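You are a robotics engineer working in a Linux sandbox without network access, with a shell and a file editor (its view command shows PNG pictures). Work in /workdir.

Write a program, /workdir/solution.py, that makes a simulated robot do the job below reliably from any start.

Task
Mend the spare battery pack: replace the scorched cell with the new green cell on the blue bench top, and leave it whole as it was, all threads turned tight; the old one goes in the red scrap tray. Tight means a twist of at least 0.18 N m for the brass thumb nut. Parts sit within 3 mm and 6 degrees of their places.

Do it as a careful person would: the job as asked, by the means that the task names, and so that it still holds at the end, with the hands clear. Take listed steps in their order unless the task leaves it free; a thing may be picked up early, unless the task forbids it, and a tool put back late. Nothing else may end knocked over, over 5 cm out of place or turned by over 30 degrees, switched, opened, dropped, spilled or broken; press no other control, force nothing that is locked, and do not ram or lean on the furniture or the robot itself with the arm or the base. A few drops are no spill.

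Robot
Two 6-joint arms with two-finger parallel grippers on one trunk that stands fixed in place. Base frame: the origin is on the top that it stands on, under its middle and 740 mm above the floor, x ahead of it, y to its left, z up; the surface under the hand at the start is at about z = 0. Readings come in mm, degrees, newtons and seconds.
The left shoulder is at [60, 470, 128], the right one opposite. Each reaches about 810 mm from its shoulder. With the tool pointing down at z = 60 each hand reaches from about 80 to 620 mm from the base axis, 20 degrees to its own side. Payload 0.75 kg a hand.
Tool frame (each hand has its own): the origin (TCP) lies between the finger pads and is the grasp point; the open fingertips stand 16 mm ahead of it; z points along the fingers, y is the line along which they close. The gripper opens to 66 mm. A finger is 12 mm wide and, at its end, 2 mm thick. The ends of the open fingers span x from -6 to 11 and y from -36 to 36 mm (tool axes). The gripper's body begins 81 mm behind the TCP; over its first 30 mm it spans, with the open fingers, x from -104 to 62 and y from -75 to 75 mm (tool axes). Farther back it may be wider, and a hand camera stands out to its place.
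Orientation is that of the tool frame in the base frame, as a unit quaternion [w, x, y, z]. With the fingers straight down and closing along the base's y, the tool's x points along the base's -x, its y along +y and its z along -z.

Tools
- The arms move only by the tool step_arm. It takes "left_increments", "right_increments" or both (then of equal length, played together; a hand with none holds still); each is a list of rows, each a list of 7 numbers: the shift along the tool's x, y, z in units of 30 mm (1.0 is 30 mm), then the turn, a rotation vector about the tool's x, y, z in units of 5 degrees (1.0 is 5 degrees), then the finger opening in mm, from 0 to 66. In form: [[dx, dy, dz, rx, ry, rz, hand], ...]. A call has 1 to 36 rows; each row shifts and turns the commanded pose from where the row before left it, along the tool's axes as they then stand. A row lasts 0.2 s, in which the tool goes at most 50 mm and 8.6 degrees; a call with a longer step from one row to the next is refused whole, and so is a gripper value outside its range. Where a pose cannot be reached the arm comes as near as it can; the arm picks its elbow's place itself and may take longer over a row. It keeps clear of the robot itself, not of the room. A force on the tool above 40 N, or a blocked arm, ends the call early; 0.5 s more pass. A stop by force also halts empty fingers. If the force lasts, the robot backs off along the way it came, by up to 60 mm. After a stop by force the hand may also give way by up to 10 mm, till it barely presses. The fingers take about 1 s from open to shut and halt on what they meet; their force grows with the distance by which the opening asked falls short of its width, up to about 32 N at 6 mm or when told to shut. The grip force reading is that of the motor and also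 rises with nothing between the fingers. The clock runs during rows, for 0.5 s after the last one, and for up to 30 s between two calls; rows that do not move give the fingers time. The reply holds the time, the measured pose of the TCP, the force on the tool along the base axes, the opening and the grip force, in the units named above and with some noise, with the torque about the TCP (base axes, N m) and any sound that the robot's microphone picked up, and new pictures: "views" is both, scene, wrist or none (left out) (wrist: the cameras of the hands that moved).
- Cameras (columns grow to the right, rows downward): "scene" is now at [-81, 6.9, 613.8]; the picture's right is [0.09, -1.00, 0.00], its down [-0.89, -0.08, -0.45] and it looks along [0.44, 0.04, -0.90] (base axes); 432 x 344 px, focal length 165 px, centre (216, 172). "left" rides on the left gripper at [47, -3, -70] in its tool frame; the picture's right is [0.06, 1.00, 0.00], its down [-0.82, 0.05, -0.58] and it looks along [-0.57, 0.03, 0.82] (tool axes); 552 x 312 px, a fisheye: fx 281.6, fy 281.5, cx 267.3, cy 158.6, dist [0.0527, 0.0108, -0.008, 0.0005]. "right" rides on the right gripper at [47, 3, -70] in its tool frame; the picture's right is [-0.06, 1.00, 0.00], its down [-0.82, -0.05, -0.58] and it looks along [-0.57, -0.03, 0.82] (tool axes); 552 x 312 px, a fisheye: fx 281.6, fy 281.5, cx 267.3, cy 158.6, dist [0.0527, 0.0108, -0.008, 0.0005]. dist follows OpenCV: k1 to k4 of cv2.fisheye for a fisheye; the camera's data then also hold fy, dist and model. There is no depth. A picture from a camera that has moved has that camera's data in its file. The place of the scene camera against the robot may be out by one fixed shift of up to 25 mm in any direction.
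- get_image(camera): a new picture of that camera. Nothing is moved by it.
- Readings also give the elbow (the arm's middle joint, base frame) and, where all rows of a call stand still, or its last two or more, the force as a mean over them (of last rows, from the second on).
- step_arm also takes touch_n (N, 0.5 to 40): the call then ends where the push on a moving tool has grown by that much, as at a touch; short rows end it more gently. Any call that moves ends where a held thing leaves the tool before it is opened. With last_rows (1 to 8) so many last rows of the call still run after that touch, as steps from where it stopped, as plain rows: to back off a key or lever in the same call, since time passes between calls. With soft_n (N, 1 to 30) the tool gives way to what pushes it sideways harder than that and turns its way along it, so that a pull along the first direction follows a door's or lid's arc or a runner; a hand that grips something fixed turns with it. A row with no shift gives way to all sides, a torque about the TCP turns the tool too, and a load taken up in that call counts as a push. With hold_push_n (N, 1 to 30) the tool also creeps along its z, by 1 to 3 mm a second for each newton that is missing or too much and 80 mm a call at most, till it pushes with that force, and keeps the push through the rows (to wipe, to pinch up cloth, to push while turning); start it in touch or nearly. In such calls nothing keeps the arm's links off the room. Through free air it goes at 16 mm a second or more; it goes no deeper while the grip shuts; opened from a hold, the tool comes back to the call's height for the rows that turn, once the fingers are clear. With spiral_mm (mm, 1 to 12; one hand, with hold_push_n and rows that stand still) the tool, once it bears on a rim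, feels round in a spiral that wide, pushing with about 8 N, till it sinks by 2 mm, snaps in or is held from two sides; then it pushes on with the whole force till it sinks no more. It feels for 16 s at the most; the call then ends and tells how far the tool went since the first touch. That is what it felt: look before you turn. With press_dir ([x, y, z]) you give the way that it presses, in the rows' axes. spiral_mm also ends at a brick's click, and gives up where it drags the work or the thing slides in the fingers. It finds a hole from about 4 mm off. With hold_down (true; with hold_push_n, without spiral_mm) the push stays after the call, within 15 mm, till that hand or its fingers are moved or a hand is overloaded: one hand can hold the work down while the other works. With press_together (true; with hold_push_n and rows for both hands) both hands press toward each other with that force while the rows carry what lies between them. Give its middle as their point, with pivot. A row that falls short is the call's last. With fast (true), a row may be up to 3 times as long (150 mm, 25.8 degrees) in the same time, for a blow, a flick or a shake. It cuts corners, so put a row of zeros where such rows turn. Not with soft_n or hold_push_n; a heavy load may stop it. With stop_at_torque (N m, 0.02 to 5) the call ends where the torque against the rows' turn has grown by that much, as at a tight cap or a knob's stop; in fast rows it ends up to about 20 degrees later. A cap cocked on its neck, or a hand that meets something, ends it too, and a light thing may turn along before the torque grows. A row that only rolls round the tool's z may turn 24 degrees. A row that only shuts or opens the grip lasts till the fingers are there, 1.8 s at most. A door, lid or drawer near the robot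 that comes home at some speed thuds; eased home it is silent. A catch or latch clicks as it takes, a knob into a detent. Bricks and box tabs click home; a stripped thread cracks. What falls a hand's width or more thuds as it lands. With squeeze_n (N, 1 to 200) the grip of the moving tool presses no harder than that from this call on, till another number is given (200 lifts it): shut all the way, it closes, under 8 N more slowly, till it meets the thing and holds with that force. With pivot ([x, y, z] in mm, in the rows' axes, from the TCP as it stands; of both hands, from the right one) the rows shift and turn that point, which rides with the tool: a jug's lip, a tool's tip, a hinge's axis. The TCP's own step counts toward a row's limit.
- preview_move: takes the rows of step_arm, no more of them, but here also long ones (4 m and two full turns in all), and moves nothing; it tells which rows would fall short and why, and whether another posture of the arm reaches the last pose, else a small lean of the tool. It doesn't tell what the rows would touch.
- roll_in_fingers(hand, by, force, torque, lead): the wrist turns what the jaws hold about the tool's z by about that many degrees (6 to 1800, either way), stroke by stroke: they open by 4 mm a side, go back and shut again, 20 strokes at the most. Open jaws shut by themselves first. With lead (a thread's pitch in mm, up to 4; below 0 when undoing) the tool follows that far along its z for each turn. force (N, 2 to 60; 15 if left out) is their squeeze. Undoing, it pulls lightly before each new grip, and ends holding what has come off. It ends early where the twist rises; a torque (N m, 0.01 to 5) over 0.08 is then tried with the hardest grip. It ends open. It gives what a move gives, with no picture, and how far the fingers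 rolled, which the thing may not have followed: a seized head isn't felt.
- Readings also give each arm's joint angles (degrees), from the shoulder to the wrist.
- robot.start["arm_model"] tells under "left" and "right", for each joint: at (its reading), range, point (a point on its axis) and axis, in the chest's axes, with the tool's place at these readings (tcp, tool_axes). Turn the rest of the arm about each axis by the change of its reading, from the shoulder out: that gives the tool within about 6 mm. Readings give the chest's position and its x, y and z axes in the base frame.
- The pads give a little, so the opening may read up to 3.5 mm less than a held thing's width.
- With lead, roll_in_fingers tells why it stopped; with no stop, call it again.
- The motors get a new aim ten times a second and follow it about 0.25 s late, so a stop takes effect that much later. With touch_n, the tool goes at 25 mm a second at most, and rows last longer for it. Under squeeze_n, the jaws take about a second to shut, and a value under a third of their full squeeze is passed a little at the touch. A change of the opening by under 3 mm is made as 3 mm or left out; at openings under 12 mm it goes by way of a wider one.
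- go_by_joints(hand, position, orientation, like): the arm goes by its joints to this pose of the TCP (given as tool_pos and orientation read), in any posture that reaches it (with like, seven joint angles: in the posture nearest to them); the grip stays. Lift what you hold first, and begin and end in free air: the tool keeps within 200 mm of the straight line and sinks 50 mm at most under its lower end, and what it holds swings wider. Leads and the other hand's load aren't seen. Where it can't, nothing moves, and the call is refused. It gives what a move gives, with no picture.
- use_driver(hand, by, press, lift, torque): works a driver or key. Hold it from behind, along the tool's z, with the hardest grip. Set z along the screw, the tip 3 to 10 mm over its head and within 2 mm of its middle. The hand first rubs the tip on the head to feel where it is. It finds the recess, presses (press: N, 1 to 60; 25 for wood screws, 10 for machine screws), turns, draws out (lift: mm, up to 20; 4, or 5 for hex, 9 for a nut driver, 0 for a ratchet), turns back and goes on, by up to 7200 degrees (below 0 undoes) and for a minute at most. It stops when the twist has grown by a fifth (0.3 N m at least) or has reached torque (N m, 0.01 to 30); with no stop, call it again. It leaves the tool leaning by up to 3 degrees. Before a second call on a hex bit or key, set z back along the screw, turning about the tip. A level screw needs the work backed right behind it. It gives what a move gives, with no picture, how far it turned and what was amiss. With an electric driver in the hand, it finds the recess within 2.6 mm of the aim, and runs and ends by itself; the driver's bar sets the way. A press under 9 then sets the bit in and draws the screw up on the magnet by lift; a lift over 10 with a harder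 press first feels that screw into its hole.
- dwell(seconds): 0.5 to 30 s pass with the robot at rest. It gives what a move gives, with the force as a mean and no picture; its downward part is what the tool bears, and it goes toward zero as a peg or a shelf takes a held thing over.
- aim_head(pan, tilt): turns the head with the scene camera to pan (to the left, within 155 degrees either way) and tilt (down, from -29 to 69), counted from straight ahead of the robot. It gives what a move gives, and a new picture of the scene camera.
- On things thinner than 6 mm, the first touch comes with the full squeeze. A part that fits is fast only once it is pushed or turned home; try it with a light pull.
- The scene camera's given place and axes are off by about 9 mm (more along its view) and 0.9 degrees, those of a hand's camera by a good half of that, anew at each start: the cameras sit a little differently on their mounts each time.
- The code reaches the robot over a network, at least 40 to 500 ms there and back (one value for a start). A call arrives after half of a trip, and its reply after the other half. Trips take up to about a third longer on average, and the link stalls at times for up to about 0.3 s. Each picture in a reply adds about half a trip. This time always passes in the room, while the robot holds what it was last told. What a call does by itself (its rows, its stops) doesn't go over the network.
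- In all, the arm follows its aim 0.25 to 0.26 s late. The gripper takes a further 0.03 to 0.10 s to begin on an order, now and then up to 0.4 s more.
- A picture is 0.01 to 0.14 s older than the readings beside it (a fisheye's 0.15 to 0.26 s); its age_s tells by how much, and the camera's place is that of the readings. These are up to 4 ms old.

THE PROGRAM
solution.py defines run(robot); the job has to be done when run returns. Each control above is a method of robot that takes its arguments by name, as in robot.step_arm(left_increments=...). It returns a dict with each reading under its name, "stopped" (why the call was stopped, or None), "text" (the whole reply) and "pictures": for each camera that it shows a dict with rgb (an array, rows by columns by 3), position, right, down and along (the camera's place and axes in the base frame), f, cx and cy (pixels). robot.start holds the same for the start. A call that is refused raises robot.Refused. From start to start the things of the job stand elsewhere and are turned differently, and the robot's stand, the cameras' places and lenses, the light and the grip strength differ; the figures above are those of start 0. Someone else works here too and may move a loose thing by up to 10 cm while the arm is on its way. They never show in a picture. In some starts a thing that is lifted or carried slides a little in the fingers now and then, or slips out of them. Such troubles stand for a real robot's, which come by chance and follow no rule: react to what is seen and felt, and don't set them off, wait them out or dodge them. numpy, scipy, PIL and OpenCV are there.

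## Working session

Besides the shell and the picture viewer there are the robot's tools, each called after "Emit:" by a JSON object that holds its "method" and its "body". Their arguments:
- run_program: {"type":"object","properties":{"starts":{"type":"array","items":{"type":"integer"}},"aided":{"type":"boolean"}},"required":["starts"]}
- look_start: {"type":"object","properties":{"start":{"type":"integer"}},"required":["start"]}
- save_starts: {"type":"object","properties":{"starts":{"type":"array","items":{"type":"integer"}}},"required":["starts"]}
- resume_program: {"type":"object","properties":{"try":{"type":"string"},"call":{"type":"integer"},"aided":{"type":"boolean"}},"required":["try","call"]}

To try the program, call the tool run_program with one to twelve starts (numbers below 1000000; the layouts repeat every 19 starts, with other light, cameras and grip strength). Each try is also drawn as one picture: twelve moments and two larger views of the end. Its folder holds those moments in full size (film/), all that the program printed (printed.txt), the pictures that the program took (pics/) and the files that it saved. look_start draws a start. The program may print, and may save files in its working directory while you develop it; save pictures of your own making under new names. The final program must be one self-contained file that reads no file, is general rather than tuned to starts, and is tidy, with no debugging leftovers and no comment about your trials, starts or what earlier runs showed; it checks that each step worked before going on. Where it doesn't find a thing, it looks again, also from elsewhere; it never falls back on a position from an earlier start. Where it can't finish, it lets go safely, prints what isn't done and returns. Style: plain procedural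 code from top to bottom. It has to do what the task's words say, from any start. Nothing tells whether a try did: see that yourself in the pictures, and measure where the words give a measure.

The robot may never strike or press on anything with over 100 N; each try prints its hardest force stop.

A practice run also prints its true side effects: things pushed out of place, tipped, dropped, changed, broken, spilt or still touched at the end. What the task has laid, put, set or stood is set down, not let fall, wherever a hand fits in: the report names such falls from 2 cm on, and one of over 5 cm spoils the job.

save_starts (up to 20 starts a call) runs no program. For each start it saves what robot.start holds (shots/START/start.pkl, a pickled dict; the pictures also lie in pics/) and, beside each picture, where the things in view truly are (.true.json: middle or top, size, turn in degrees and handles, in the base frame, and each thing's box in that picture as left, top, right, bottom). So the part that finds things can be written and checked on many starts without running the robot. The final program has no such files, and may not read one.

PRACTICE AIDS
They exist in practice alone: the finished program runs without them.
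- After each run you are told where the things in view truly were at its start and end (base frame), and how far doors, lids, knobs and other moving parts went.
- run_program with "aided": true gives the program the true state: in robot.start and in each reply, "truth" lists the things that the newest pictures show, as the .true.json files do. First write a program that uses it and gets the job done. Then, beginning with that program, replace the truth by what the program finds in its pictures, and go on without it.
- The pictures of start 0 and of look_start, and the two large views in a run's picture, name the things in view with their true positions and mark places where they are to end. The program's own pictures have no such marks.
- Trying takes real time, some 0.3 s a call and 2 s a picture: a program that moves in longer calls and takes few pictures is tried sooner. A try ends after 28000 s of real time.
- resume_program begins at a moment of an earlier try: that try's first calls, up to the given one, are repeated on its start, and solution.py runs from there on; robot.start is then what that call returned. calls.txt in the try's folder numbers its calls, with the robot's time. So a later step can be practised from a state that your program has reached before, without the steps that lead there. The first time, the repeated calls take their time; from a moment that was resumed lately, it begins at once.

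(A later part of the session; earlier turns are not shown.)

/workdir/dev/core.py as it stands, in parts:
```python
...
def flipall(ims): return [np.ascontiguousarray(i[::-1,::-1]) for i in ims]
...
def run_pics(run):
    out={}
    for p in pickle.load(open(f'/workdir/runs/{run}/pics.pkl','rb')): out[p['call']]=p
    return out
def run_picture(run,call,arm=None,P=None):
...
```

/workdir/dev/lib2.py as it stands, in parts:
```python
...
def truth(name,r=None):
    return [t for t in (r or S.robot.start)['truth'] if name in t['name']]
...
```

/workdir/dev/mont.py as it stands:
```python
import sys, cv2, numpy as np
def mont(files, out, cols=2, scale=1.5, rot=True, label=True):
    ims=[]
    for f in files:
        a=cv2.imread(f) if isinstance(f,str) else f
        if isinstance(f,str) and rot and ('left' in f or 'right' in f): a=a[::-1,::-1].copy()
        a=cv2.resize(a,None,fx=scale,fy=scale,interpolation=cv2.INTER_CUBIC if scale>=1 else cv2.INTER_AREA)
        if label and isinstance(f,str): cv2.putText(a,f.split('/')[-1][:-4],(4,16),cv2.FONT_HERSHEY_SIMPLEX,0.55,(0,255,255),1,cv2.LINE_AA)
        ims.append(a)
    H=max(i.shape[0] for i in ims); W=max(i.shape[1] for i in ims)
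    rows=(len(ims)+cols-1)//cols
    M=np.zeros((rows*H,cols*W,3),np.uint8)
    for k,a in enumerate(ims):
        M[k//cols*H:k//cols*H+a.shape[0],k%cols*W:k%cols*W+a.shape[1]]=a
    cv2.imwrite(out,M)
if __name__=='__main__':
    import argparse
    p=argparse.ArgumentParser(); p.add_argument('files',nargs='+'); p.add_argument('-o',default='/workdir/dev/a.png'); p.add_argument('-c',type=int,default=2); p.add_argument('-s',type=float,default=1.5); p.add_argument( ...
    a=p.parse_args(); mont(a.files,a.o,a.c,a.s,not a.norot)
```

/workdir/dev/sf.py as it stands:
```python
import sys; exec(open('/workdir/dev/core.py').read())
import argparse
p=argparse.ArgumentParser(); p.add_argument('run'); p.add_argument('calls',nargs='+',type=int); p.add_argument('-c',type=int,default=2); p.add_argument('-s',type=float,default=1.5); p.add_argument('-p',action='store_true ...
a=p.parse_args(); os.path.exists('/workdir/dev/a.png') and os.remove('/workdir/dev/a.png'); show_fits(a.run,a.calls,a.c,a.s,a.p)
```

View /workdir/dev/a.png

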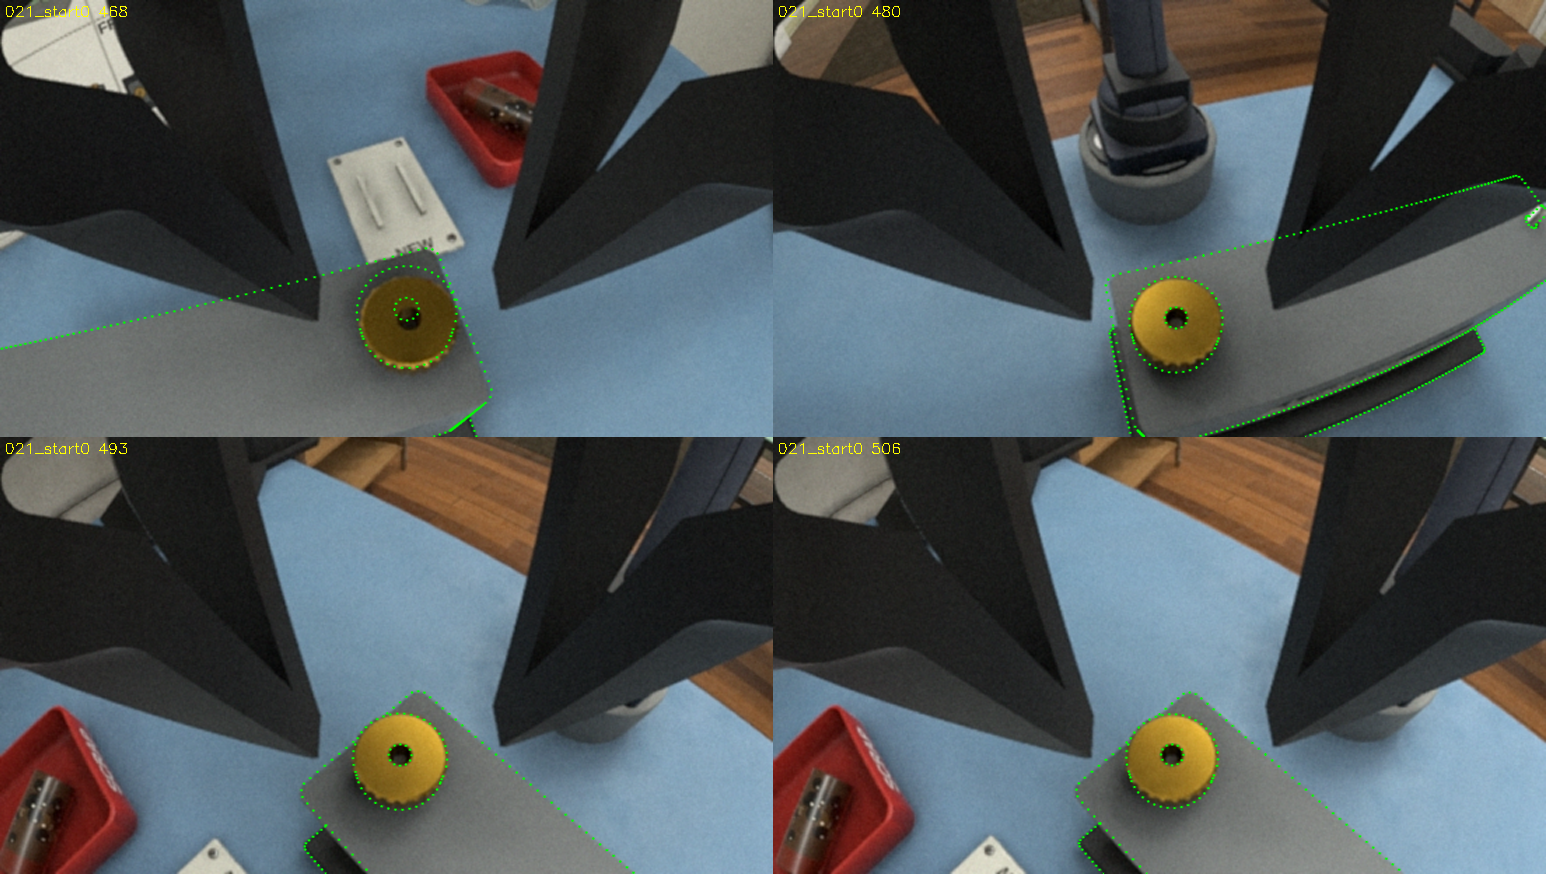

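```bash
cd /workdir; for d in runs/021_start*; do echo -n "${d##*start}: "; grep -h "nut height" $d/log.txt | awk '{printf "%s%s ", $1,$4}'; echo; done; python3 dev/an.py 021 12 from=0 to=8 w=170
```

```text
0: [72]122.0 [128]122.0 [468]121.0 [480]120.0 [493]119.0 [506]120.0 
12: [126]122.0 [182]122.0 
13: [73]122.0 [128]122.0 
14: [73]122.0 [129]122.0 
15: [72]122.0 [129]122.0 
16: [73]122.0 [128]122.0 
17: [72]122.0 [130]122.0 [474]117.0 [574]120.0 [587]116.0 
18: [93]122.0 [148]122.0 
2: [73]122.0 [129]121.0 
3: [73]122.0 [128]121.0 [481]117.0 [557]117.0 
4: [73]122.0 [128]116.0 [161]122.0 
9: [72]122.0 [145]122.0 
----- 12
0  [7] l NO pack
0  [13] l NO pack 0.50/0.64/113 0.49/0.65/111 0.41/0.67/60
0  [28] r NO pack 0.38/0.18/63 0.38/0.18/62 0.30/0.23/39
0  [30] r NO pack 0.42/0.44/59 0.40/0.20/60 0.39/0.27/50
0  [32] r NO pack 0.36/0.38/64 0.36/0.39/49 0.40/-0.07/69
0  [34] r NO pack 0.21/-0.14/43
0  [38] r NO pack 0.39/0.13/74 0.38/0.15/67 0.22/-0.11/51t
1  [42] l pack [ 42.5 201.3 0.5] 72.7 d [-5.44 -1.97 0.13 -0.18 0.18 4.81] 0.83/0.91/198 0.83/0.91/194 0.46/0.85/53
1  [49] l settle 3 [-0.21 -0.52 0.86 -0.21 0.06 0.07] F [-0.1, 4.3, -0.1]
2  [151] l pack [ 50.7 197.7 0.7] 74.1 d [10.65 -2.36 -0.01 -0. -0.13 0.02] 0.88/0.97/147 0.87/0.97/146 0.87/0.97/140
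3  [207] l pack [ 44.8 199.6 0.8] 73.9 d [-4.74 3.04 0.13 -0. 0.11 0.04] 0.79/0.96/125 0.81/0.96/133 0.78/0.96/122
7  [290] l hold old cell w 31.1 NO 0.49/0.55/30 0.49/0.55/31 0.49/0.54/31
7  [299] r old cell [182.6 9.9 169.8] 90.2 d [-17.25 1.66 -1.74 -0.17 0.18 -0.18] 0.61/0.63/41 0.38/0.39/15 0.36/0.43/14
7  [308] r hold old cell w 27.8 [ 2.68 -0.53 -2.79 0.03 0.22 -0.45] 0.82/0.16/79 0.67/0.18/54 0.65/0.19/52
7  [312] r scrap tray [ 131.1 -195.8 -8.5] -90.3 d [-20.26 18.9 0.42 0.23 0.18 -89.83] 0.82/0.74/50 0.60/0.59/30 0.46/0.59/18
7  [321] r settle glide [ 1.31 1.99 7.63 0.57 -0.34 -0.53] F [-2.6, -8.0, 35.5]
7  [329] STOP right stopped (right hand): the force on the tool passed its limit at 48 N (the readings are from after the stop); t [-0.6, 0.5, 2.4]
7  [329] r settle glide [ 0.68 4.03 10.26 1.03 -0.35 -0.26] F [-0.6, 0.5, 2.4]
7  [338] STOP right stopped (right hand): the force on the tool passed its limit at 49 N (the readings are from after the stop); t [-0.1, -1.8, 3.7]
7  [338] r settle glide [ 2.11 3.8 11.04 1.13 -0.3 -0.63] F [-0.1, -1.8, 3.7]
7  [341] r scrap tray [ 145.5 -193.9 -8.7] -0.9 d [11.39 -5.61 0.66 -0.08 -0.03 89.74] 0.89/0.75/60 0.80/0.90/46 0.80/0.90/44
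7  [346] r settle glide [ 2.14 4.94 10.51 1.4 -0.45 -0.38] F [-3.1, -8.0, 38.6]
7  [347] STOP right stopped in row 1 (right hand): the force on the tool passed its limit at 41 N (the readings are from after the [-0.7, -2.0, 6.1]
7  [347] STOPPED the right arm is held up on its way things)
7  File "solution.py", line 1557, in persist
7  File "solution.py", line 1443, in scrap_old_cell
7  File "solution.py", line 1414, in lay_in_tray
7  File "solution.py", line 1103, in set_down
7  File "solution.py", line 769, in shift
7  File "solution.py", line 765, in travel
7  [361] r old cell [-136.6 -177.6 16.5] 112.8 d [-44.29 53.49 -0.96 -0.04 0.08 179.97] 0.64/0.45/47 0.61/0.46/42 0.39/-0.02/17
```

```bash
cd /workdir; grep -hE "sits|in tray|!" runs/021_start*/log.txt | cut -c1-110 | awk '{$1=""; print}' | sort | awk '{printf "%s |", $0} END{print ""}' | fold -w 4000; echo; grep -c blocked runs/021_start*/log.txt
```

```text
 ! DROP the hood slipped out of the left hand | ! DROP the nut slipped out of the left hand | in tray [ 1.75 -0.88 24.02] | in tray [ 2.12 -0.29 22.47] | in tray [ 2.43 -0.07 23.94] | in tray [ 3.34 5.9 19.78] | in tray [-0.74 2.58 23.62] | in tray [-1.13 2.11 24.24] | in tray [-1.37 3.02 23.84] | in tray [-2.02 2.56 21.27] | sits board [ 0.14 0.3 0.74 -0.31 0.29 0.1 ] | sits board [ 0.4 -0.26 -0.03 0.37 -0.29 -0.09] | sits board [-0.07 0.32 0.66 0.27 0.38 0.12] | sits board [-0.12 0.04 0.29 -0.05 0.07 0.26] | sits board [-0.16 -1.21 -0.64 -0.38 -1.19 -0.18] | sits board [-0.16 0.15 0.38 0.29 0.18 0.48] | sits board [-0.38 -0.05 0.9 -0.14 0.49 -0.06] | sits board [-0.38 0.19 0.44 -0.4 0.11 0.19] | sits board [-0.61 -0.15 -0.07 0.73 -0.3 0.11] | sits board [0.15 0.11 0.64 0.09 0.11 0.13] | sits hood [ 0.15 0.14 -0.4 0.17 0.14 0.22] | sits hood [-0.03 0.08 -0.08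 -0.13 0.09 0.23] | sits hood [-0.06 -0.39 0.02 0.15 -0.38 -0.04] | sits new cell [ 0.01 -0.38 -0.43] | sits new cell [ 0.06 0.24 -0.47] | sits new cell [-0.06 -0.11 -0.28] | sits new cell [-0.08 -0.05 -0.48] | sits new cell [-0.09 -0.24 -0.13] | sits new cell [-0.1 -0.02 0.12] | sits new cell [-0.2 0.3 0.11] | sits new cell [0.01 0.03 0.01] | sits new cell [0.16 0.15 0.03] | sits new cell [0.29 0.35 0.26] | sits spacer [ 0.1 0.17 -0. -0.16 0.2 0.93] | sits spacer [ 0.16 0.24 0.7 -0.41 -0.05 0.04] | sits spacer [ 0.18 0.43 1. -0.33 -0.01 0.21] | sits spacer [ 0.25 -0.03 0.48 0.12 -0.04 -0.25] | sits spacer [-0.04 -0.03 0.13 -0.04 -0.04 -0.04] | sits spacer [-0.05 -0.06 0.24 -0.01 0.09 -0.19] | sits spacer [-0.05 0.15 0.82 0.11 0.17 -0.01] | sits spacer [-0.13 -0.25 0.19 0.07 0.18 -0.26] | sits spacer [-0.14 0.08 -0.15 0.02 0.06 0.47] | sits spacer [-0.42 -0.03 0.35 0.21 0.01 0.01] |

runs/021_start0/log.txt:0
runs/021_start12/log.txt:0
runs/021_start13/log.txt:0
runs/021_start14/log.txt:0
runs/021_start15/log.txt:0
runs/021_start16/log.txt:0
runs/021_start17/log.txt:0
runs/021_start18/log.txt:0
runs/021_start2/log.txt:0
runs/021_start3/log.txt:0
runs/021_start4/log.txt:0
runs/021_start9/log.txt:0
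```

```bash
cd /workdir; python3 dev/sf.py 021_start12 7 13 24 26 28 30 32 34 38 -s 1.0 -c 3; sed -n '1,/== 1 /p' runs/021_start12/log.txt | cut -c1-200; grep -h "== " runs/021_start12/log.txt
```

```text
== 0 look round call 0 t 0.0 cpu 1
  [7] l NO pack 
  [7] l pack [ 45.2 182.1  -0. ] 73.2 d  0.86/0.89/283 0.46/0.77/80 0.40/0.35/95 e [ 0.62  0.04 -0.09 -3.67  2.07  3.53]
  [9] l pack [ 46.9 195.6  -0.1] 73.8 d [ 1.66 13.53 -0.1   0.02  0.01  0.61] 0.87/0.87/292 0.86/0.86/290 0.86/0.87/285 e [ 0.59 -0.27 -0.32 -3.85  2.3   3.95]
  [11] l pack [ 47.3 196.6  -0.1] 73.7 d [ 0.39  1.01  0.    0.02  0.03 -0.11] 0.59/0.84/184t 0.59/0.90/187 0.59/0.90/187 e [ 0.58 -0.37 -0.12 -3.98  2.26  3.86]
  [13] l NO pack 0.50/0.64/113 0.49/0.65/111 0.41/0.67/60
  [15] l pack [ 47.3 195.9  -0.1] 73.0 d [ 0.06 -0.71 -0.02  0.03  0.02 -0.7 ] 0.74/0.92/229t 0.72/0.91/219 0.72/0.91/218 e [ 0.28 -0.52 -0.03 -3.82  1.76  3.39]
  [17] l pack [ 45.3 201.5   0. ] 72.9 d [-2.    5.62  0.14  0.05 -0.11 -0.17] 0.70/0.94/241 0.71/0.94/240 0.64/0.92/170t e [ 0.24 -0.4   0.07 -3.74  1.57  3.06]
  [19] l pack [ 48.9 201.    0.4] 73.0 d [ 3.53 -0.51  0.37  0.11  0.25  0.17] 0.82/0.91/228 0.80/0.91/213 0.53/0.88/87t e [ 0.28 -0.42  0.37 -3.87  1.42  2.92]
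  [28] r NO pack 0.38/0.18/63 0.38/0.18/62 0.30/0.23/39
  [30] r NO pack 0.42/0.44/59 0.40/0.20/60 0.39/0.27/50
  [32] r NO pack 0.36/0.38/64 0.36/0.39/49 0.40/-0.07/69
  [34] r NO pack 0.21/-0.14/43
  [36] r pack [ 48.  203.3   0.4] 67.9 d [-0.9   2.29 -0.01  0.03 -0.01 -5.11] 0.69/0.05/319 0.68/0.05/313 0.50/0.08/199 e [ 0.17  0.09 -0.27  3.02  0.82  1.39]
  [38] r NO pack 0.39/0.13/74 0.38/0.15/67 0.22/-0.11/51t
== 1 take off a nut call 38 t 96.2 cpu 26
== 0 look round call 0 t 0.0 cpu 1
== 1 take off a nut call 38 t 96.2 cpu 26
== 2 take off a nut call 147 t 287.1 cpu 43
== 3 take off the hood call 203 t 415.9 cpu 54
== 4 take off the board call 226 t 453.2 cpu 59
== 5 take off the spacer call 248 t 489.6 cpu 68
== 6 find the scorched cell and the tray call 271 t 523.8 cpu 74
== 7 scrap the old cell call 279 t 542.6 cpu 78
```

View /workdir/dev/a.png

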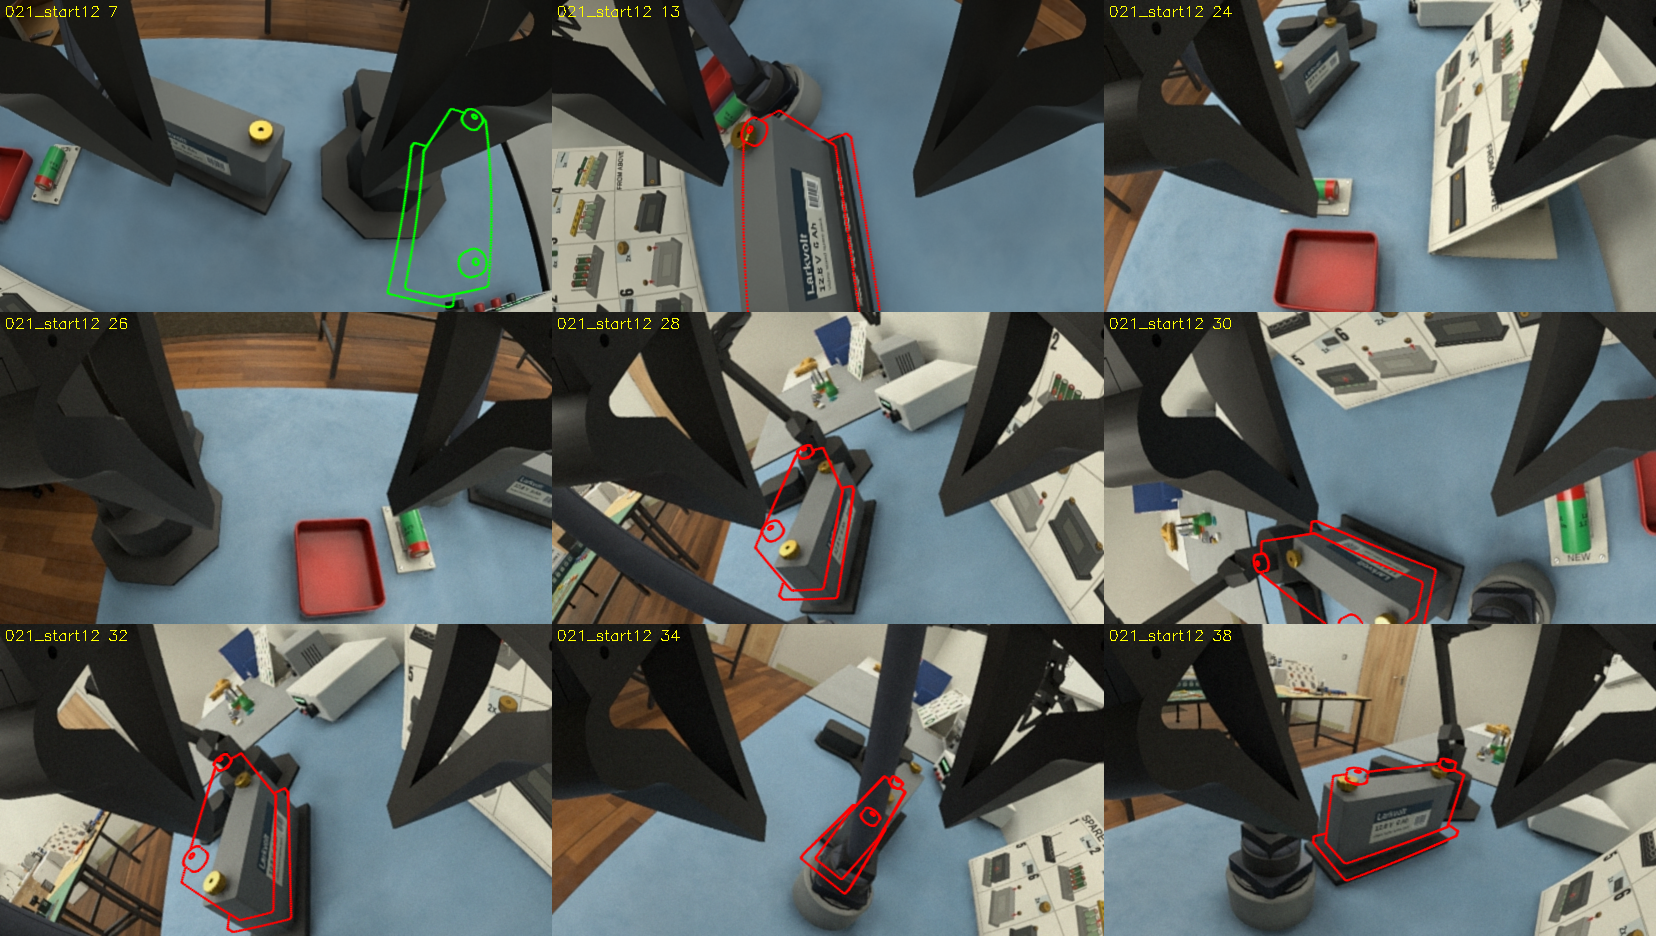

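```bash
cd /workdir; cat > dev/t40.py <<'EOF'
import sys; exec(open('/workdir/dev/core.py').read())
run=sys.argv[1]; P=run_pics(run); ims=[]
COL=dict(blue=(255,128,0),yellow=(0,255,255),green=(0,255,0),red=(0,0,255),brown=(0,80,160),grey=(200,200,200),dark=(70,0,70))
for c in map(int,sys.argv[2:]):
    c=min(P,key=lambda k:abs(k-c-0.1)); arm,pic=run_picture(run,c,P=P)
    im=np.zeros(pic.rgb.shape,np.uint8)
    for k,v in COL.items(): im[pic.colours[k]]=v
    im[pic.colours['grey']&pic.colours['dark']]=(130,100,130)
    ims+=flipall([pic.lens['rgb'][...,::-1],im])
mont(ims,'/workdir/dev/a.png',2,1)
EOF
python3 dev/t40.py 021_start12 28 32 36 38
python3 - <<'EOF'
import pickle
P=pickle.load(open('/workdir/runs/021_start12/pics.pkl','rb'))
last=None
for p in P:
    for t in p['truth'] or []:
        if 'pack' in t['name'] or 'base' in t['name']:
            s=str({k:v for k,v in t.items() if k in('name','middle','top','turn')})
            if s!=last: print(p['call'],s)
            last=s
print([t['name'] for t in P[5]['truth']], P[5]['truth'][0])
EOF
```

```text
3 {'name': 'battery pack base'}
3 {'name': 'battery pack hood'}
5 {'name': 'battery pack base'}
5 {'name': 'battery pack hood'}
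7 {'name': 'battery pack base'}
7 {'name': 'battery pack hood'}
9 {'name': 'battery pack base'}
9 {'name': 'battery pack hood'}
11 {'name': 'battery pack base'}
11 {'name': 'battery pack hood'}
13 {'name': 'battery pack base'}
13 {'name': 'battery pack hood'}
15 {'name': 'battery pack base'}
15 {'name': 'battery pack hood'}
17 {'name': 'battery pack base'}
17 {'name': 'battery pack hood'}
19 {'name': 'battery pack base'}
19 {'name': 'battery pack hood'}
22 {'name': 'battery pack base'}
22 {'name': 'battery pack hood'}
24 {'name': 'battery pack base'}
24 {'name': 'battery pack hood'}
26 {'name': 'battery pack base'}
26 {'name': 'battery pack hood'}
28 {'name': 'battery pack base'}
28 {'name': 'battery pack hood'}
30 {'name': 'battery pack base'}
30 {'name': 'battery pack hood'}
32 {'name': 'battery pack base'}
32 {'name': 'battery pack hood'}
34 {'name': 'battery pack base'}
34 {'name': 'battery pack hood'}
36 {'name': 'battery pack base'}
36 {'name': 'battery pack hood'}
38 {'name': 'battery pack base'}
38 {'name': 'battery pack hood'}
42 {'name': 'battery pack base'}
42 {'name': 'battery pack hood'}
44 {'name': 'battery pack base'}
44 {'name': 'battery pack hood'}
126 {'name': 'battery pack base'}
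126 {'name': 'battery pack hood'}
129 {'name': 'battery pack base'}
129 {'name': 'battery pack hood'}
131 {'name': 'battery pack base'}
131 {'name': 'battery pack hood'}
135 {'name': 'battery pack base'}
135 {'name': 'battery pack hood'}
137 {'name': 'battery pack base'}
137 {'name': 'battery pack hood'}
141 {'name': 'battery pack base'}
141 {'name': 'battery pack hood'}
147 {'name': 'battery pack base'}
147 {'name': 'battery pack hood'}
151 {'name': 'battery pack base'}
151 {'name': 'battery pack hood'}
154 {'name': 'battery pack base'}
154 {'name': 'battery pack hood'}
182 {'name': 'battery pack base'}
182 {'name': 'battery pack hood'}
185 {'name': 'battery pack base'}
185 {'name': 'battery pack hood'}
187 {'name': 'battery pack base'}
187 {'name': 'battery pack hood'}
191 {'name': 'battery pack base'}
191 {'name': 'battery pack hood'}
193 {'name': 'battery pack base'}
193 {'name': 'battery pack hood'}
197 {'name': 'battery pack base'}
197 {'name': 'battery pack hood'}
203 {'name': 'battery pack base'}
203 {'name': 'battery pack hood'}
207 {'name': 'battery pack base'}
207 {'name': 'battery pack hood'}
210 {'name': 'battery pack base'}
210 {'name': 'battery pack hood'}
214 {'name': 'battery pack base'}
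214 {'name': 'battery pack hood'}
216 {'name': 'battery pack base'}
216 {'name': 'battery pack hood'}
220 {'name': 'battery pack base'}
220 {'name': 'battery pack hood'}
226 {'name': 'battery pack base'}
226 {'name': 'battery pack hood'}
229 {'name': 'battery pack base'}
229 {'name': 'battery pack hood'}
232 {'name': 'battery pack base'}
232 {'name': 'battery pack hood'}
236 {'name': 'battery pack base'}
236 {'name': 'battery pack hood'}
238 {'name': 'battery pack base'}
238 {'name': 'battery pack hood'}
242 {'name': 'battery pack base'}
242 {'name': 'battery pack hood'}
248 {'name': 'battery pack base'}
248 {'name': 'battery pack hood'}
253 {'name': 'battery pack base'}
253 {'name': 'battery pack hood'}
255 {'name': 'battery pack base'}
255 {'name': 'battery pack hood'}
259 {'name': 'battery pack base'}
259 {'name': 'battery pack hood'}
261 {'name': 'battery pack base'}
261 {'name': 'battery pack hood'}
265 {'name': 'battery pack base'}
265 {'name': 'battery pack hood'}
271 {'name': 'battery pack base'}
271 {'name': 'battery pack hood'}
274 {'name': 'battery pack base'}
274 {'name': 'battery pack hood'}
277 {'name': 'battery pack base'}
277 {'name': 'battery pack hood'}
279 {'name': 'battery pack base'}
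279 {'name': 'battery pack hood'}
284 {'name': 'battery pack base'}
284 {'name': 'battery pack hood'}
286 {'name': 'battery pack base'}
286 {'name': 'battery pack hood'}
290 {'name': 'battery pack base'}
290 {'name': 'battery pack hood'}
292 {'name': 'battery pack base'}
292 {'name': 'battery pack hood'}
297 {'name': 'battery pack base'}
297 {'name': 'battery pack hood'}
299 {'name': 'battery pack base'}
299 {'name': 'battery pack hood'}
301 {'name': 'battery pack base'}
301 {'name': 'battery pack hood'}
308 {'name': 'battery pack base'}
308 {'name': 'battery pack hood'}
312 {'name': 'battery pack base'}
312 {'name': 'battery pack hood'}
316 {'name': 'battery pack base'}
316 {'name': 'battery pack hood'}
318 {'name': 'battery pack base'}
318 {'name': 'battery pack hood'}
324 {'name': 'battery pack base'}
324 {'name': 'battery pack hood'}
326 {'name': 'battery pack base'}
326 {'name': 'battery pack hood'}
332 {'name': 'battery pack base'}
332 {'name': 'battery pack hood'}
334 {'name': 'battery pack base'}
334 {'name': 'battery pack hood'}
341 {'name': 'battery pack base'}
341 {'name': 'battery pack hood'}
343 {'name': 'battery pack base'}
343 {'name': 'battery pack hood'}
348 {'name': 'battery pack base'}
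348 {'name': 'battery pack hood'}
349 {'name': 'battery pack base'}
349 {'name': 'battery pack hood'}
355 {'name': 'battery pack base'}
355 {'name': 'battery pack hood'}
361 {'name': 'battery pack base'}
361 {'name': 'battery pack hood'}
['battery pack base', 'green cell', 'battery pack hood', 'brass thumb nut', 'brass thumb nut', 'scrap', 'safety goggles', 'red scrap tray'] {'name': 'battery pack base', 'centre': [48.0, 194.0, 63.0], 'size': [240.0, 92.0, 126.0], 'yaw': -112.0, 'tilt': 0, 'foot_top_z': [0.0, 126.0]}
```

View /workdir/dev/a.png

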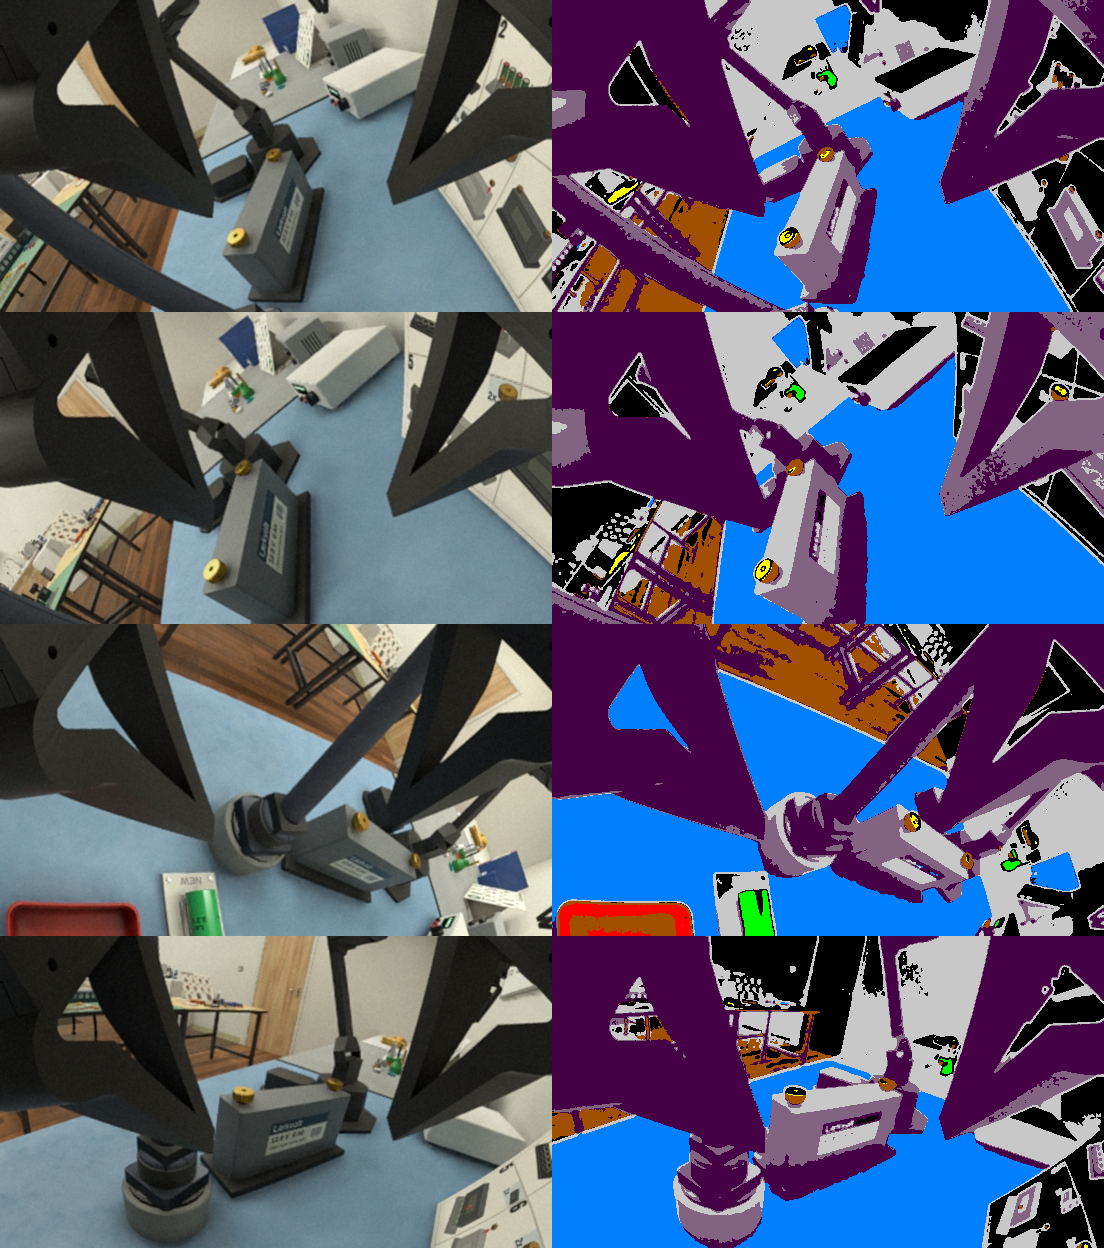

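```bash
cd /workdir; python3 dev/sf.py 021_start12 290 299 301 308 312 316 318 324 348 -s 1.0 -c 3; sed -n '/== 7/,/STOPPED/p' runs/021_start12/log.txt | cut -c1-160 | head -40;  python3 - <<'EOF'
import pickle
P=pickle.load(open('/workdir/runs/021_start12/pics.pkl','rb'))
last={}
for p in P:
    for t in p['truth'] or []:
        if t['name'] in('battery pack base','red scrap tray') or 'scorch' in t['name']:
            s=str({k:v for k,v in t.items() if k in('name','centre','yaw','tilt')})
            if s!=last.get(t['name']): print(p['call'],s)
            last[t['name']]=s
EOF
```

```text
== 7 scrap the old cell call 279 t 542.6 cpu 78
  [284] l pack [ 46.4 198.3   0.7] 73.0 d [-0.98  0.05  0.01  0.01  0.05 -0.53] 0.90/0.81/306t 0.89/0.82/309 0.89/0.82/309 e [-0.28  0.2   0.15 -3.78  1.52  0.8
  [285] l settle 0 [ 0.23  0.32 -0.48 -0.03 -0.02 -0.25] F [0.2, -0.6, 3.4]
  [286] l pack [ 46.3 198.2   0.6] 73.0 d [-0.16 -0.04 -0.02 -0.02  0.02  0.03] 0.82/0.89/244t 0.82/0.89/248 0.81/0.89/243 e [-0.3   0.19  0.16 -3.78  1.54  0.8
  [288] l settle glide [ 0.04 -0.31  0.56 -0.17 -0.01 -0.05] F [0.1, -1.6, 2.8]
  [288] l settle 0 [ 0.04 -0.31  0.56 -0.17 -0.01 -0.05] F [0.1, -1.6, 2.8]
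  [290] l hold old cell w 31.1 NO 0.49/0.55/30 0.49/0.55/31 0.49/0.54/31
  [292] l hold old cell w 31.1 [-0.04  0.01 -0.22 -0.1  -0.11 -0.  ] 0.86/0.38/95
  [297] l hold old cell w 31.1 [-0.46  0.1   0.71  0.16  0.19  0.01] 0.91/0.58/109
  [299] r old cell [182.6   9.9 169.8] 90.2 d [-17.25   1.66  -1.74  -0.17   0.18  -0.18] 0.61/0.63/41 0.38/0.39/15 0.36/0.43/14
  [300] r settle 1 [ 0.8   0.19  0.98  0.21 -0.24 -0.04] F [-1.3, -3.6, -1.5]
  [301] r old cell [181.4  13.6 165.7] 90.2 d [-0.49  1.97 -1.46  0.73  0.25 -0.27] 0.51/0.52/29
  [304] r settle glide [ 0.08 -0.12 -0.02  0.15  0.05 -0.12] F [-1.4, -5.2, -0.3]
  [308] r hold old cell w 27.8 [ 2.68 -0.53 -2.79  0.03  0.22 -0.45] 0.82/0.16/79 0.67/0.18/54 0.65/0.19/52
  [312] r hold old cell w 27.8 [ 0.07 -0.18 -0.38  0.01  0.19  0.05] 0.75/0.67/76 0.75/0.67/77 0.75/0.67/77
  [312] r scrap tray [ 131.1 -195.8   -8.5] -90.3 d [-20.26  18.9    0.42   0.23   0.18 -89.83] 0.82/0.74/50 0.60/0.59/30 0.46/0.59/18
  [316] r hold old cell w 27.8 [-0.05 -0.05 -0.26  0.    0.41 -0.16] 0.76/0.91/75
  [316] r scrap tray [ 130.7 -196.4   -7.5] -90.1 d [ 0.02 -1.86 -0.41  0.02  0.03  0.04] 0.77/0.91/42 0.84/0.67/56 0.77/0.91/42
  [318] r hold old cell w 27.8 [ 0.07 -0.21 -0.28  0.01  0.13 -0.02] 0.80/0.46/86
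  [321] r settle glide [ 1.31  1.99  7.63  0.57 -0.34 -0.53] F [-2.6, -8.0, 35.5]
  [324] r hold old cell w 27.8 [-0.05  0.41 -0.19  0.01  0.29  0.21] 0.76/0.91/76
  [324] r scrap tray [ 132.4 -194.2   -9. ] -90.5 d [ 0.7   2.07 -0.13  0.03  0.01 -0.29] 0.84/0.94/51 0.83/0.94/51 0.85/0.63/60
  [326] r hold old cell w 27.8 [ 0.04 -0.07 -0.44  0.01  0.31  0.11] 0.81/0.46/88
  [329] STOP right stopped (right hand): the force on the tool passed its limit at 48 N (the readings are from after the stop); t [-0.6, 0.5, 2.4]
  [329] r settle glide [ 0.68  4.03 10.26  1.03 -0.35 -0.26] F [-0.6, 0.5, 2.4]
  [332] r hold old cell w 27.8 [-0.01  0.42 -0.22  0.01  0.3   0.17] 0.78/0.91/79
  [332] r scrap tray [ 134.  -188.8   -9.5] -90.7 d [ 1.1   4.15  0.15 -0.07 -0.03 -0.17] 0.80/0.89/46 0.89/0.68/60 0.81/0.88/47
  [334] r hold old cell w 27.8 [ 0.03 -0.33 -0.05 -0.   -0.04 -0.06] 0.81/0.44/88
  [338] STOP right stopped (right hand): the force on the tool passed its limit at 49 N (the readings are from after the stop); t [-0.1, -1.8, 3.7]
  [338] r settle glide [ 2.11  3.8  11.04  1.13 -0.3  -0.63] F [-0.1, -1.8, 3.7]
  [341] r hold old cell w 27.8 [-0.02  0.4  -0.16  0.01  0.25  0.15] 0.78/0.91/80
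  [341] r scrap tray [ 145.5 -193.9   -8.7] -0.9 d [11.39 -5.61  0.66 -0.08 -0.03 89.74] 0.89/0.75/60 0.80/0.90/46 0.80/0.90/44
  [343] r hold old cell w 27.8 [-0.01 -0.44 -0.   -0.01 -0.07 -0.2 ] 0.84/0.45/95
  [346] r settle glide [ 2.14  4.94 10.51  1.4  -0.45 -0.38] F [-3.1, -8.0, 38.6]
  [347] STOP right stopped in row 1 (right hand): the force on the tool passed its limit at 41 N (the readings are from after the [-0.7, -2.0, 6.1]
  [347] STOPPED the right arm is held up on its way things)
3 {'name': 'battery pack base', 'centre': [48.0, 194.0, 63.0], 'yaw': -112.0, 'tilt': 0}
3 {'name': 'red scrap tray', 'centre': [140.0, -205.0, 16.0], 'yaw': -90.0, 'tilt': 0}
126 {'name': 'battery pack base', 'centre': [46.0, 194.0, 63.0], 'yaw': -110.0, 'tilt': 0}
242 {'name': 'scorched cell', 'centre': [39.0, 175.0, 49.0], 'yaw': -110.0, 'tilt': 0}
292 {'name': 'scorched cell', 'centre': [38.0, 176.0, 182.0], 'yaw': -110.0, 'tilt': 0}
297 {'name': 'scorched cell', 'centre': [193.0, 25.0, 197.0], 'yaw': -3.0, 'tilt': 44}
299 {'name': 'scorched cell', 'centre': [193.0, 25.0, 196.0], 'yaw': -3.0, 'tilt': 44}
301 {'name': 'scorched cell', 'centre': [194.0, 25.0, 196.0], 'yaw': -3.0, 'tilt': 44}
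308 {'name': 'scorched cell', 'centre': [195.0, 26.0, 196.0], 'yaw': -3.0, 'tilt': 44}
312 {'name': 'scorched cell', 'centre': [151.0, -217.0, 93.0], 'yaw': -30.0, 'tilt': 91}
316 {'name': 'scorched cell', 'centre': [133.0, -198.0, 97.0], 'yaw': -30.0, 'tilt': 92}
318 {'name': 'scorched cell', 'centre': [135.0, -197.0, 46.0], 'yaw': -31.0, 'tilt': 92}
324 {'name': 'scorched cell', 'centre': [131.0, -200.0, 97.0], 'yaw': -30.0, 'tilt': 92}
324 {'name': 'red scrap tray', 'centre': [141.0, -202.0, 16.0], 'yaw': -90.0, 'tilt': 0}
326 {'name': 'scorched cell', 'centre': [134.0, -196.0, 48.0], 'yaw': -30.0, 'tilt': 92}
332 {'name': 'scorched cell', 'centre': [136.0, -193.0, 97.0], 'yaw': -30.0, 'tilt': 91}
332 {'name': 'red scrap tray', 'centre': [143.0, -198.0, 16.0], 'yaw': -90.0, 'tilt': 0}
334 {'name': 'scorched cell', 'centre': [139.0, -189.0, 49.0], 'yaw': -30.0, 'tilt': 90}
341 {'name': 'scorched cell', 'centre': [136.0, -188.0, 98.0], 'yaw': -31.0, 'tilt': 90}
341 {'name': 'red scrap tray', 'centre': [144.0, -194.0, 16.0], 'yaw': -91.0, 'tilt': 0}
343 {'name': 'scorched cell', 'centre': [148.0, -196.0, 48.0], 'yaw': -31.0, 'tilt': 90}
348 {'name': 'scorched cell', 'centre': [150.0, -193.0, 24.0], 'yaw': -31.0, 'tilt': 89}
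348 {'name': 'red scrap tray', 'centre': [146.0, -189.0, 16.0], 'yaw': -91.0, 'tilt': 0}
355 {'name': 'scorched cell', 'centre': [-109.0, -201.0, 53.0], 'yaw': 30.0, 'tilt': 88}
361 {'name': 'scorched cell', 'centre': [-121.0, -209.0, 16.0], 'yaw': 30.0, 'tilt': 90}
```

View /workdir/dev/a.png

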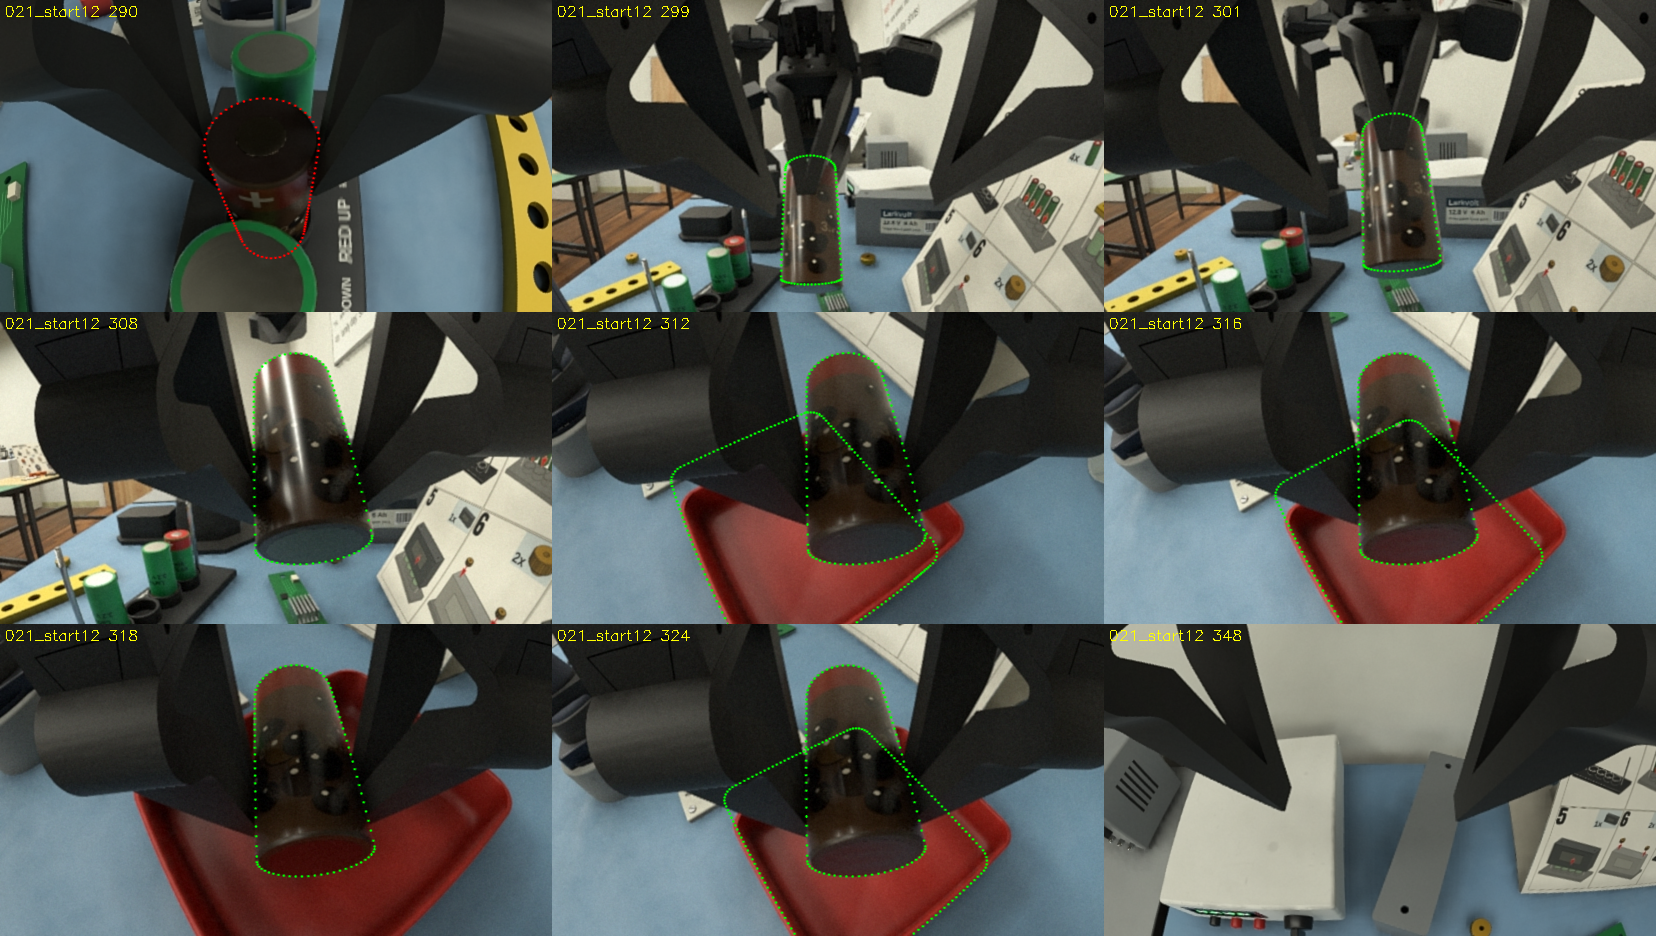

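```bash
cd /workdir; cat > dev/truth.py <<'EOF'
import pickle,sys
# python3 dev/truth.py RUN c0 c1 [name parts]
P=pickle.load(open(f'/workdir/runs/{sys.argv[1]}/pics.pkl','rb')); last=set()
for p in P:
    now=set()
    for t in p['truth'] or []:
        if not sys.argv[4:] or any(k in t['name'] for k in sys.argv[4:]): now.add(f"{t['name']} {t.get('centre')} yaw {t.get('yaw')} tilt {t.get('tilt')}")
    if int(sys.argv[2])<=p['call']<=int(sys.argv[3]) and now-last: print(p['call'],' | '.join(sorted(now-last)))
    last|=now
EOF
grep -B8 -A12 "DROP" runs/021_start4/log.txt | cut -c1-150; grep -B6 -A8 "DROP" runs/021_start18/log.txt | cut -c1-150; python3 dev/truth.py 021_start4 60 200 nut base;  python3 dev/truth.py 021_start18 1 200 hood base; cat runs/021_start4/printed.txt | tail -5
```

```text
  [166] l pack [211.4  92.8   0. ] -48.8 d [ 0.11  0.06  0.02  0.03 -0.03  0.01] 0.65/0.98/58t 0.64/0.98/57 0.64/0.98/57 e [-1.67 -0.17 -0.09  1.84  0
  [168] l settle glide [ 0.62  0.28  0.83 -0.   -0.14 -0.02] F [1.4, -2.7, 2.7]
  [168] l settle 0 [ 0.62  0.28  0.83 -0.   -0.14 -0.02] F [1.4, -2.7, 2.7]
  [170] l hold nut w 24.4 [-0.1  -0.04  0.27  0.12  0.17  0.  ] 0.95/1.00/59
  [172] l hold nut w 24.4 [-0.07 -0.01  0.12 -0.12  0.01 -0.  ] 0.91/1.00/55
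  [172] spot nut [260. 350.] -14.999999999999996 60.46663511218768 0
  [174] STOP left stopped in row 8 (left hand): the held thing left the tool; the commanded pose is now the measured one [0.8, -0.5, 0.6]
  [174] TEXT heard: thud
  [174] ! DROP the nut slipped out of the left hand
  [177] l nut [306.1 110.9  -0.4] -37.3 d  0.89/0.99/53 0.86/1.00/51 0.37/-0.17/3
  [179] l nut [305.4 111.7  -1.4] -37.3 d [-0.41  0.54 -0.57 -0.02  0.01  0.  ] 0.72/1.00/34 0.72/1.00/34
== 3 take off the hood call 179 t 455.1 cpu 63
  [181] l pack [212.8  92.6   0. ] -50.0 d [ 1.36 -0.11  0.   -0.    0.03 -1.15] 0.77/1.00/130 0.77/1.00/131 0.77/1.00/130 e [-1.66 -0.17 -0.09  1.81 
  [183] l settle 1 [ 0.24  0.07 -0.25 -0.12 -0.27  0.18] F [0.4, -0.4, 3.2]
  [184] l pack [212.8  93.    0. ] -50.1 d [-0.02  0.34  0.    0.01 -0.03 -0.12] 0.70/0.94/95t 0.72/0.94/100 0.71/0.94/98 e [-1.65 -0.14 -0.07  1.82  
  [186] l settle glide [ 0.41 -0.19  0.2   0.16 -0.02 -0.06] F [-0.1, -0.3, 1.5]
  [186] l settle 0 [ 0.41 -0.19  0.2   0.16 -0.02 -0.06] F [-0.1, -0.3, 1.5]
  [188] l hold hood w 54.8 [-0.38  0.19  0.15  0.13  0.03  0.04] 0.89/0.98/180
  [190] l hold hood w 54.8 [-0.17 -0.16  0.02  0.09 -0.   -0.  ] 0.92/0.85/187
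  [190] spot hood [270. 240.] -30.00000000000003 66.82747907410148 0
  [194] l hold hood w 54.8 [-0.05  0.1   0.02 -0.06  0.04 -0.02] 0.90/0.89/185
  [174] l settle 0 [ 0.87 -0.54  0.89  0.16  0.15  0.14] F [-0.2, 0.1, 3.0]
  [175] l pack [159.1 131.9   0.1] 58.9 d [ 0.24 -0.13 -0.02 -0.   -0.01 -0.06] 0.88/0.86/132t 0.89/0.86/133 0.88/0.86/133 e [ 0.48 -0.27 -0.09  1.18 
  [177] l settle glide [-0.64  0.09  0.18 -0.04  0.04  0.07] F [0.2, -0.8, 2.5]
  [177] l settle 0 [-0.64  0.09  0.18 -0.04  0.04  0.07] F [0.2, -0.8, 2.5]
  [179] l hold hood w 54.6 [-0.02 -0.41 -0.05 -0.06 -0.01 -0.05] 0.96/0.95/208
  [180] STOP left stopped in row 7 (left hand): the held thing left the tool; the commanded pose is now the measured one [-0.6, 1.8, -1.2]
  [180] ! DROP the hood slipped out of the left hand
  [184] l hood [162.2 136.    1.4] 59.2 d  0.56/0.83/124 0.56/0.83/118 0.33/0.79/57
  [186] l hood [152.7 125.9   2.5] 58.9 d [ -9.3  -10.57   1.19  -0.23   1.15  -0.24] 0.54/0.72/116 0.53/0.72/111 0.39/0.72/72
== 4 take off the board call 186 t 395.7 cpu 61
  [189] l NO pack 0.17/-0.02/13
  [191] l NO pack 0.18/0.07/21
  [191] l NO pack 0.18/0.07/21 0.22/-0.05/9 0.16/0.14/4
  [193] l NO pack 0.24/0.13/40
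  [193] l NO pack 0.24/0.13/40 0.15/0.00/5 0.13/0.02/4
73 battery pack base [207.0, 93.0, 63.0] yaw -51.0 tilt 0 | brass thumb nut [149.0, 164.0, 130.0] yaw -105.0 tilt 0
82 brass thumb nut [149.0, 164.0, 130.0] yaw -106.0 tilt 0
84 brass thumb nut [149.0, 164.0, 156.0] yaw -106.0 tilt 0
88 brass thumb nut [320.0, 306.0, 39.0] yaw -71.0 tilt 1
94 brass thumb nut [319.0, 306.0, 8.0] yaw -71.0 tilt 0
128 brass thumb nut [265.0, 22.0, 130.0] yaw -114.0 tilt 0
161 brass thumb nut [265.0, 22.0, 130.0] yaw -170.0 tilt 0
172 brass thumb nut [265.0, 22.0, 155.0] yaw -170.0 tilt 0
177 brass thumb nut [301.0, 110.0, 8.0] yaw 51.0 tilt 0
3 battery pack base [160.0, 133.0, 63.0] yaw -120.0 tilt 0 | battery pack hood [160.0, 133.0, 65.0] yaw -120.0 tilt 0
179 battery pack hood [159.0, 133.0, 65.0] yaw -120.0 tilt 0
184 battery pack hood [159.0, 135.0, 65.0] yaw -120.0 tilt 0
0:0 1:38 2:94 the nut slipped out of the left hand.
3:179 4:200 5:222 6:245 7:253 8:294 9:348 10:380 11:408 Stopped: the pack does not show beside the hood. Not done: put back the hood, screw on a nut, screw on a nut.
end call 448 t 902.2
```

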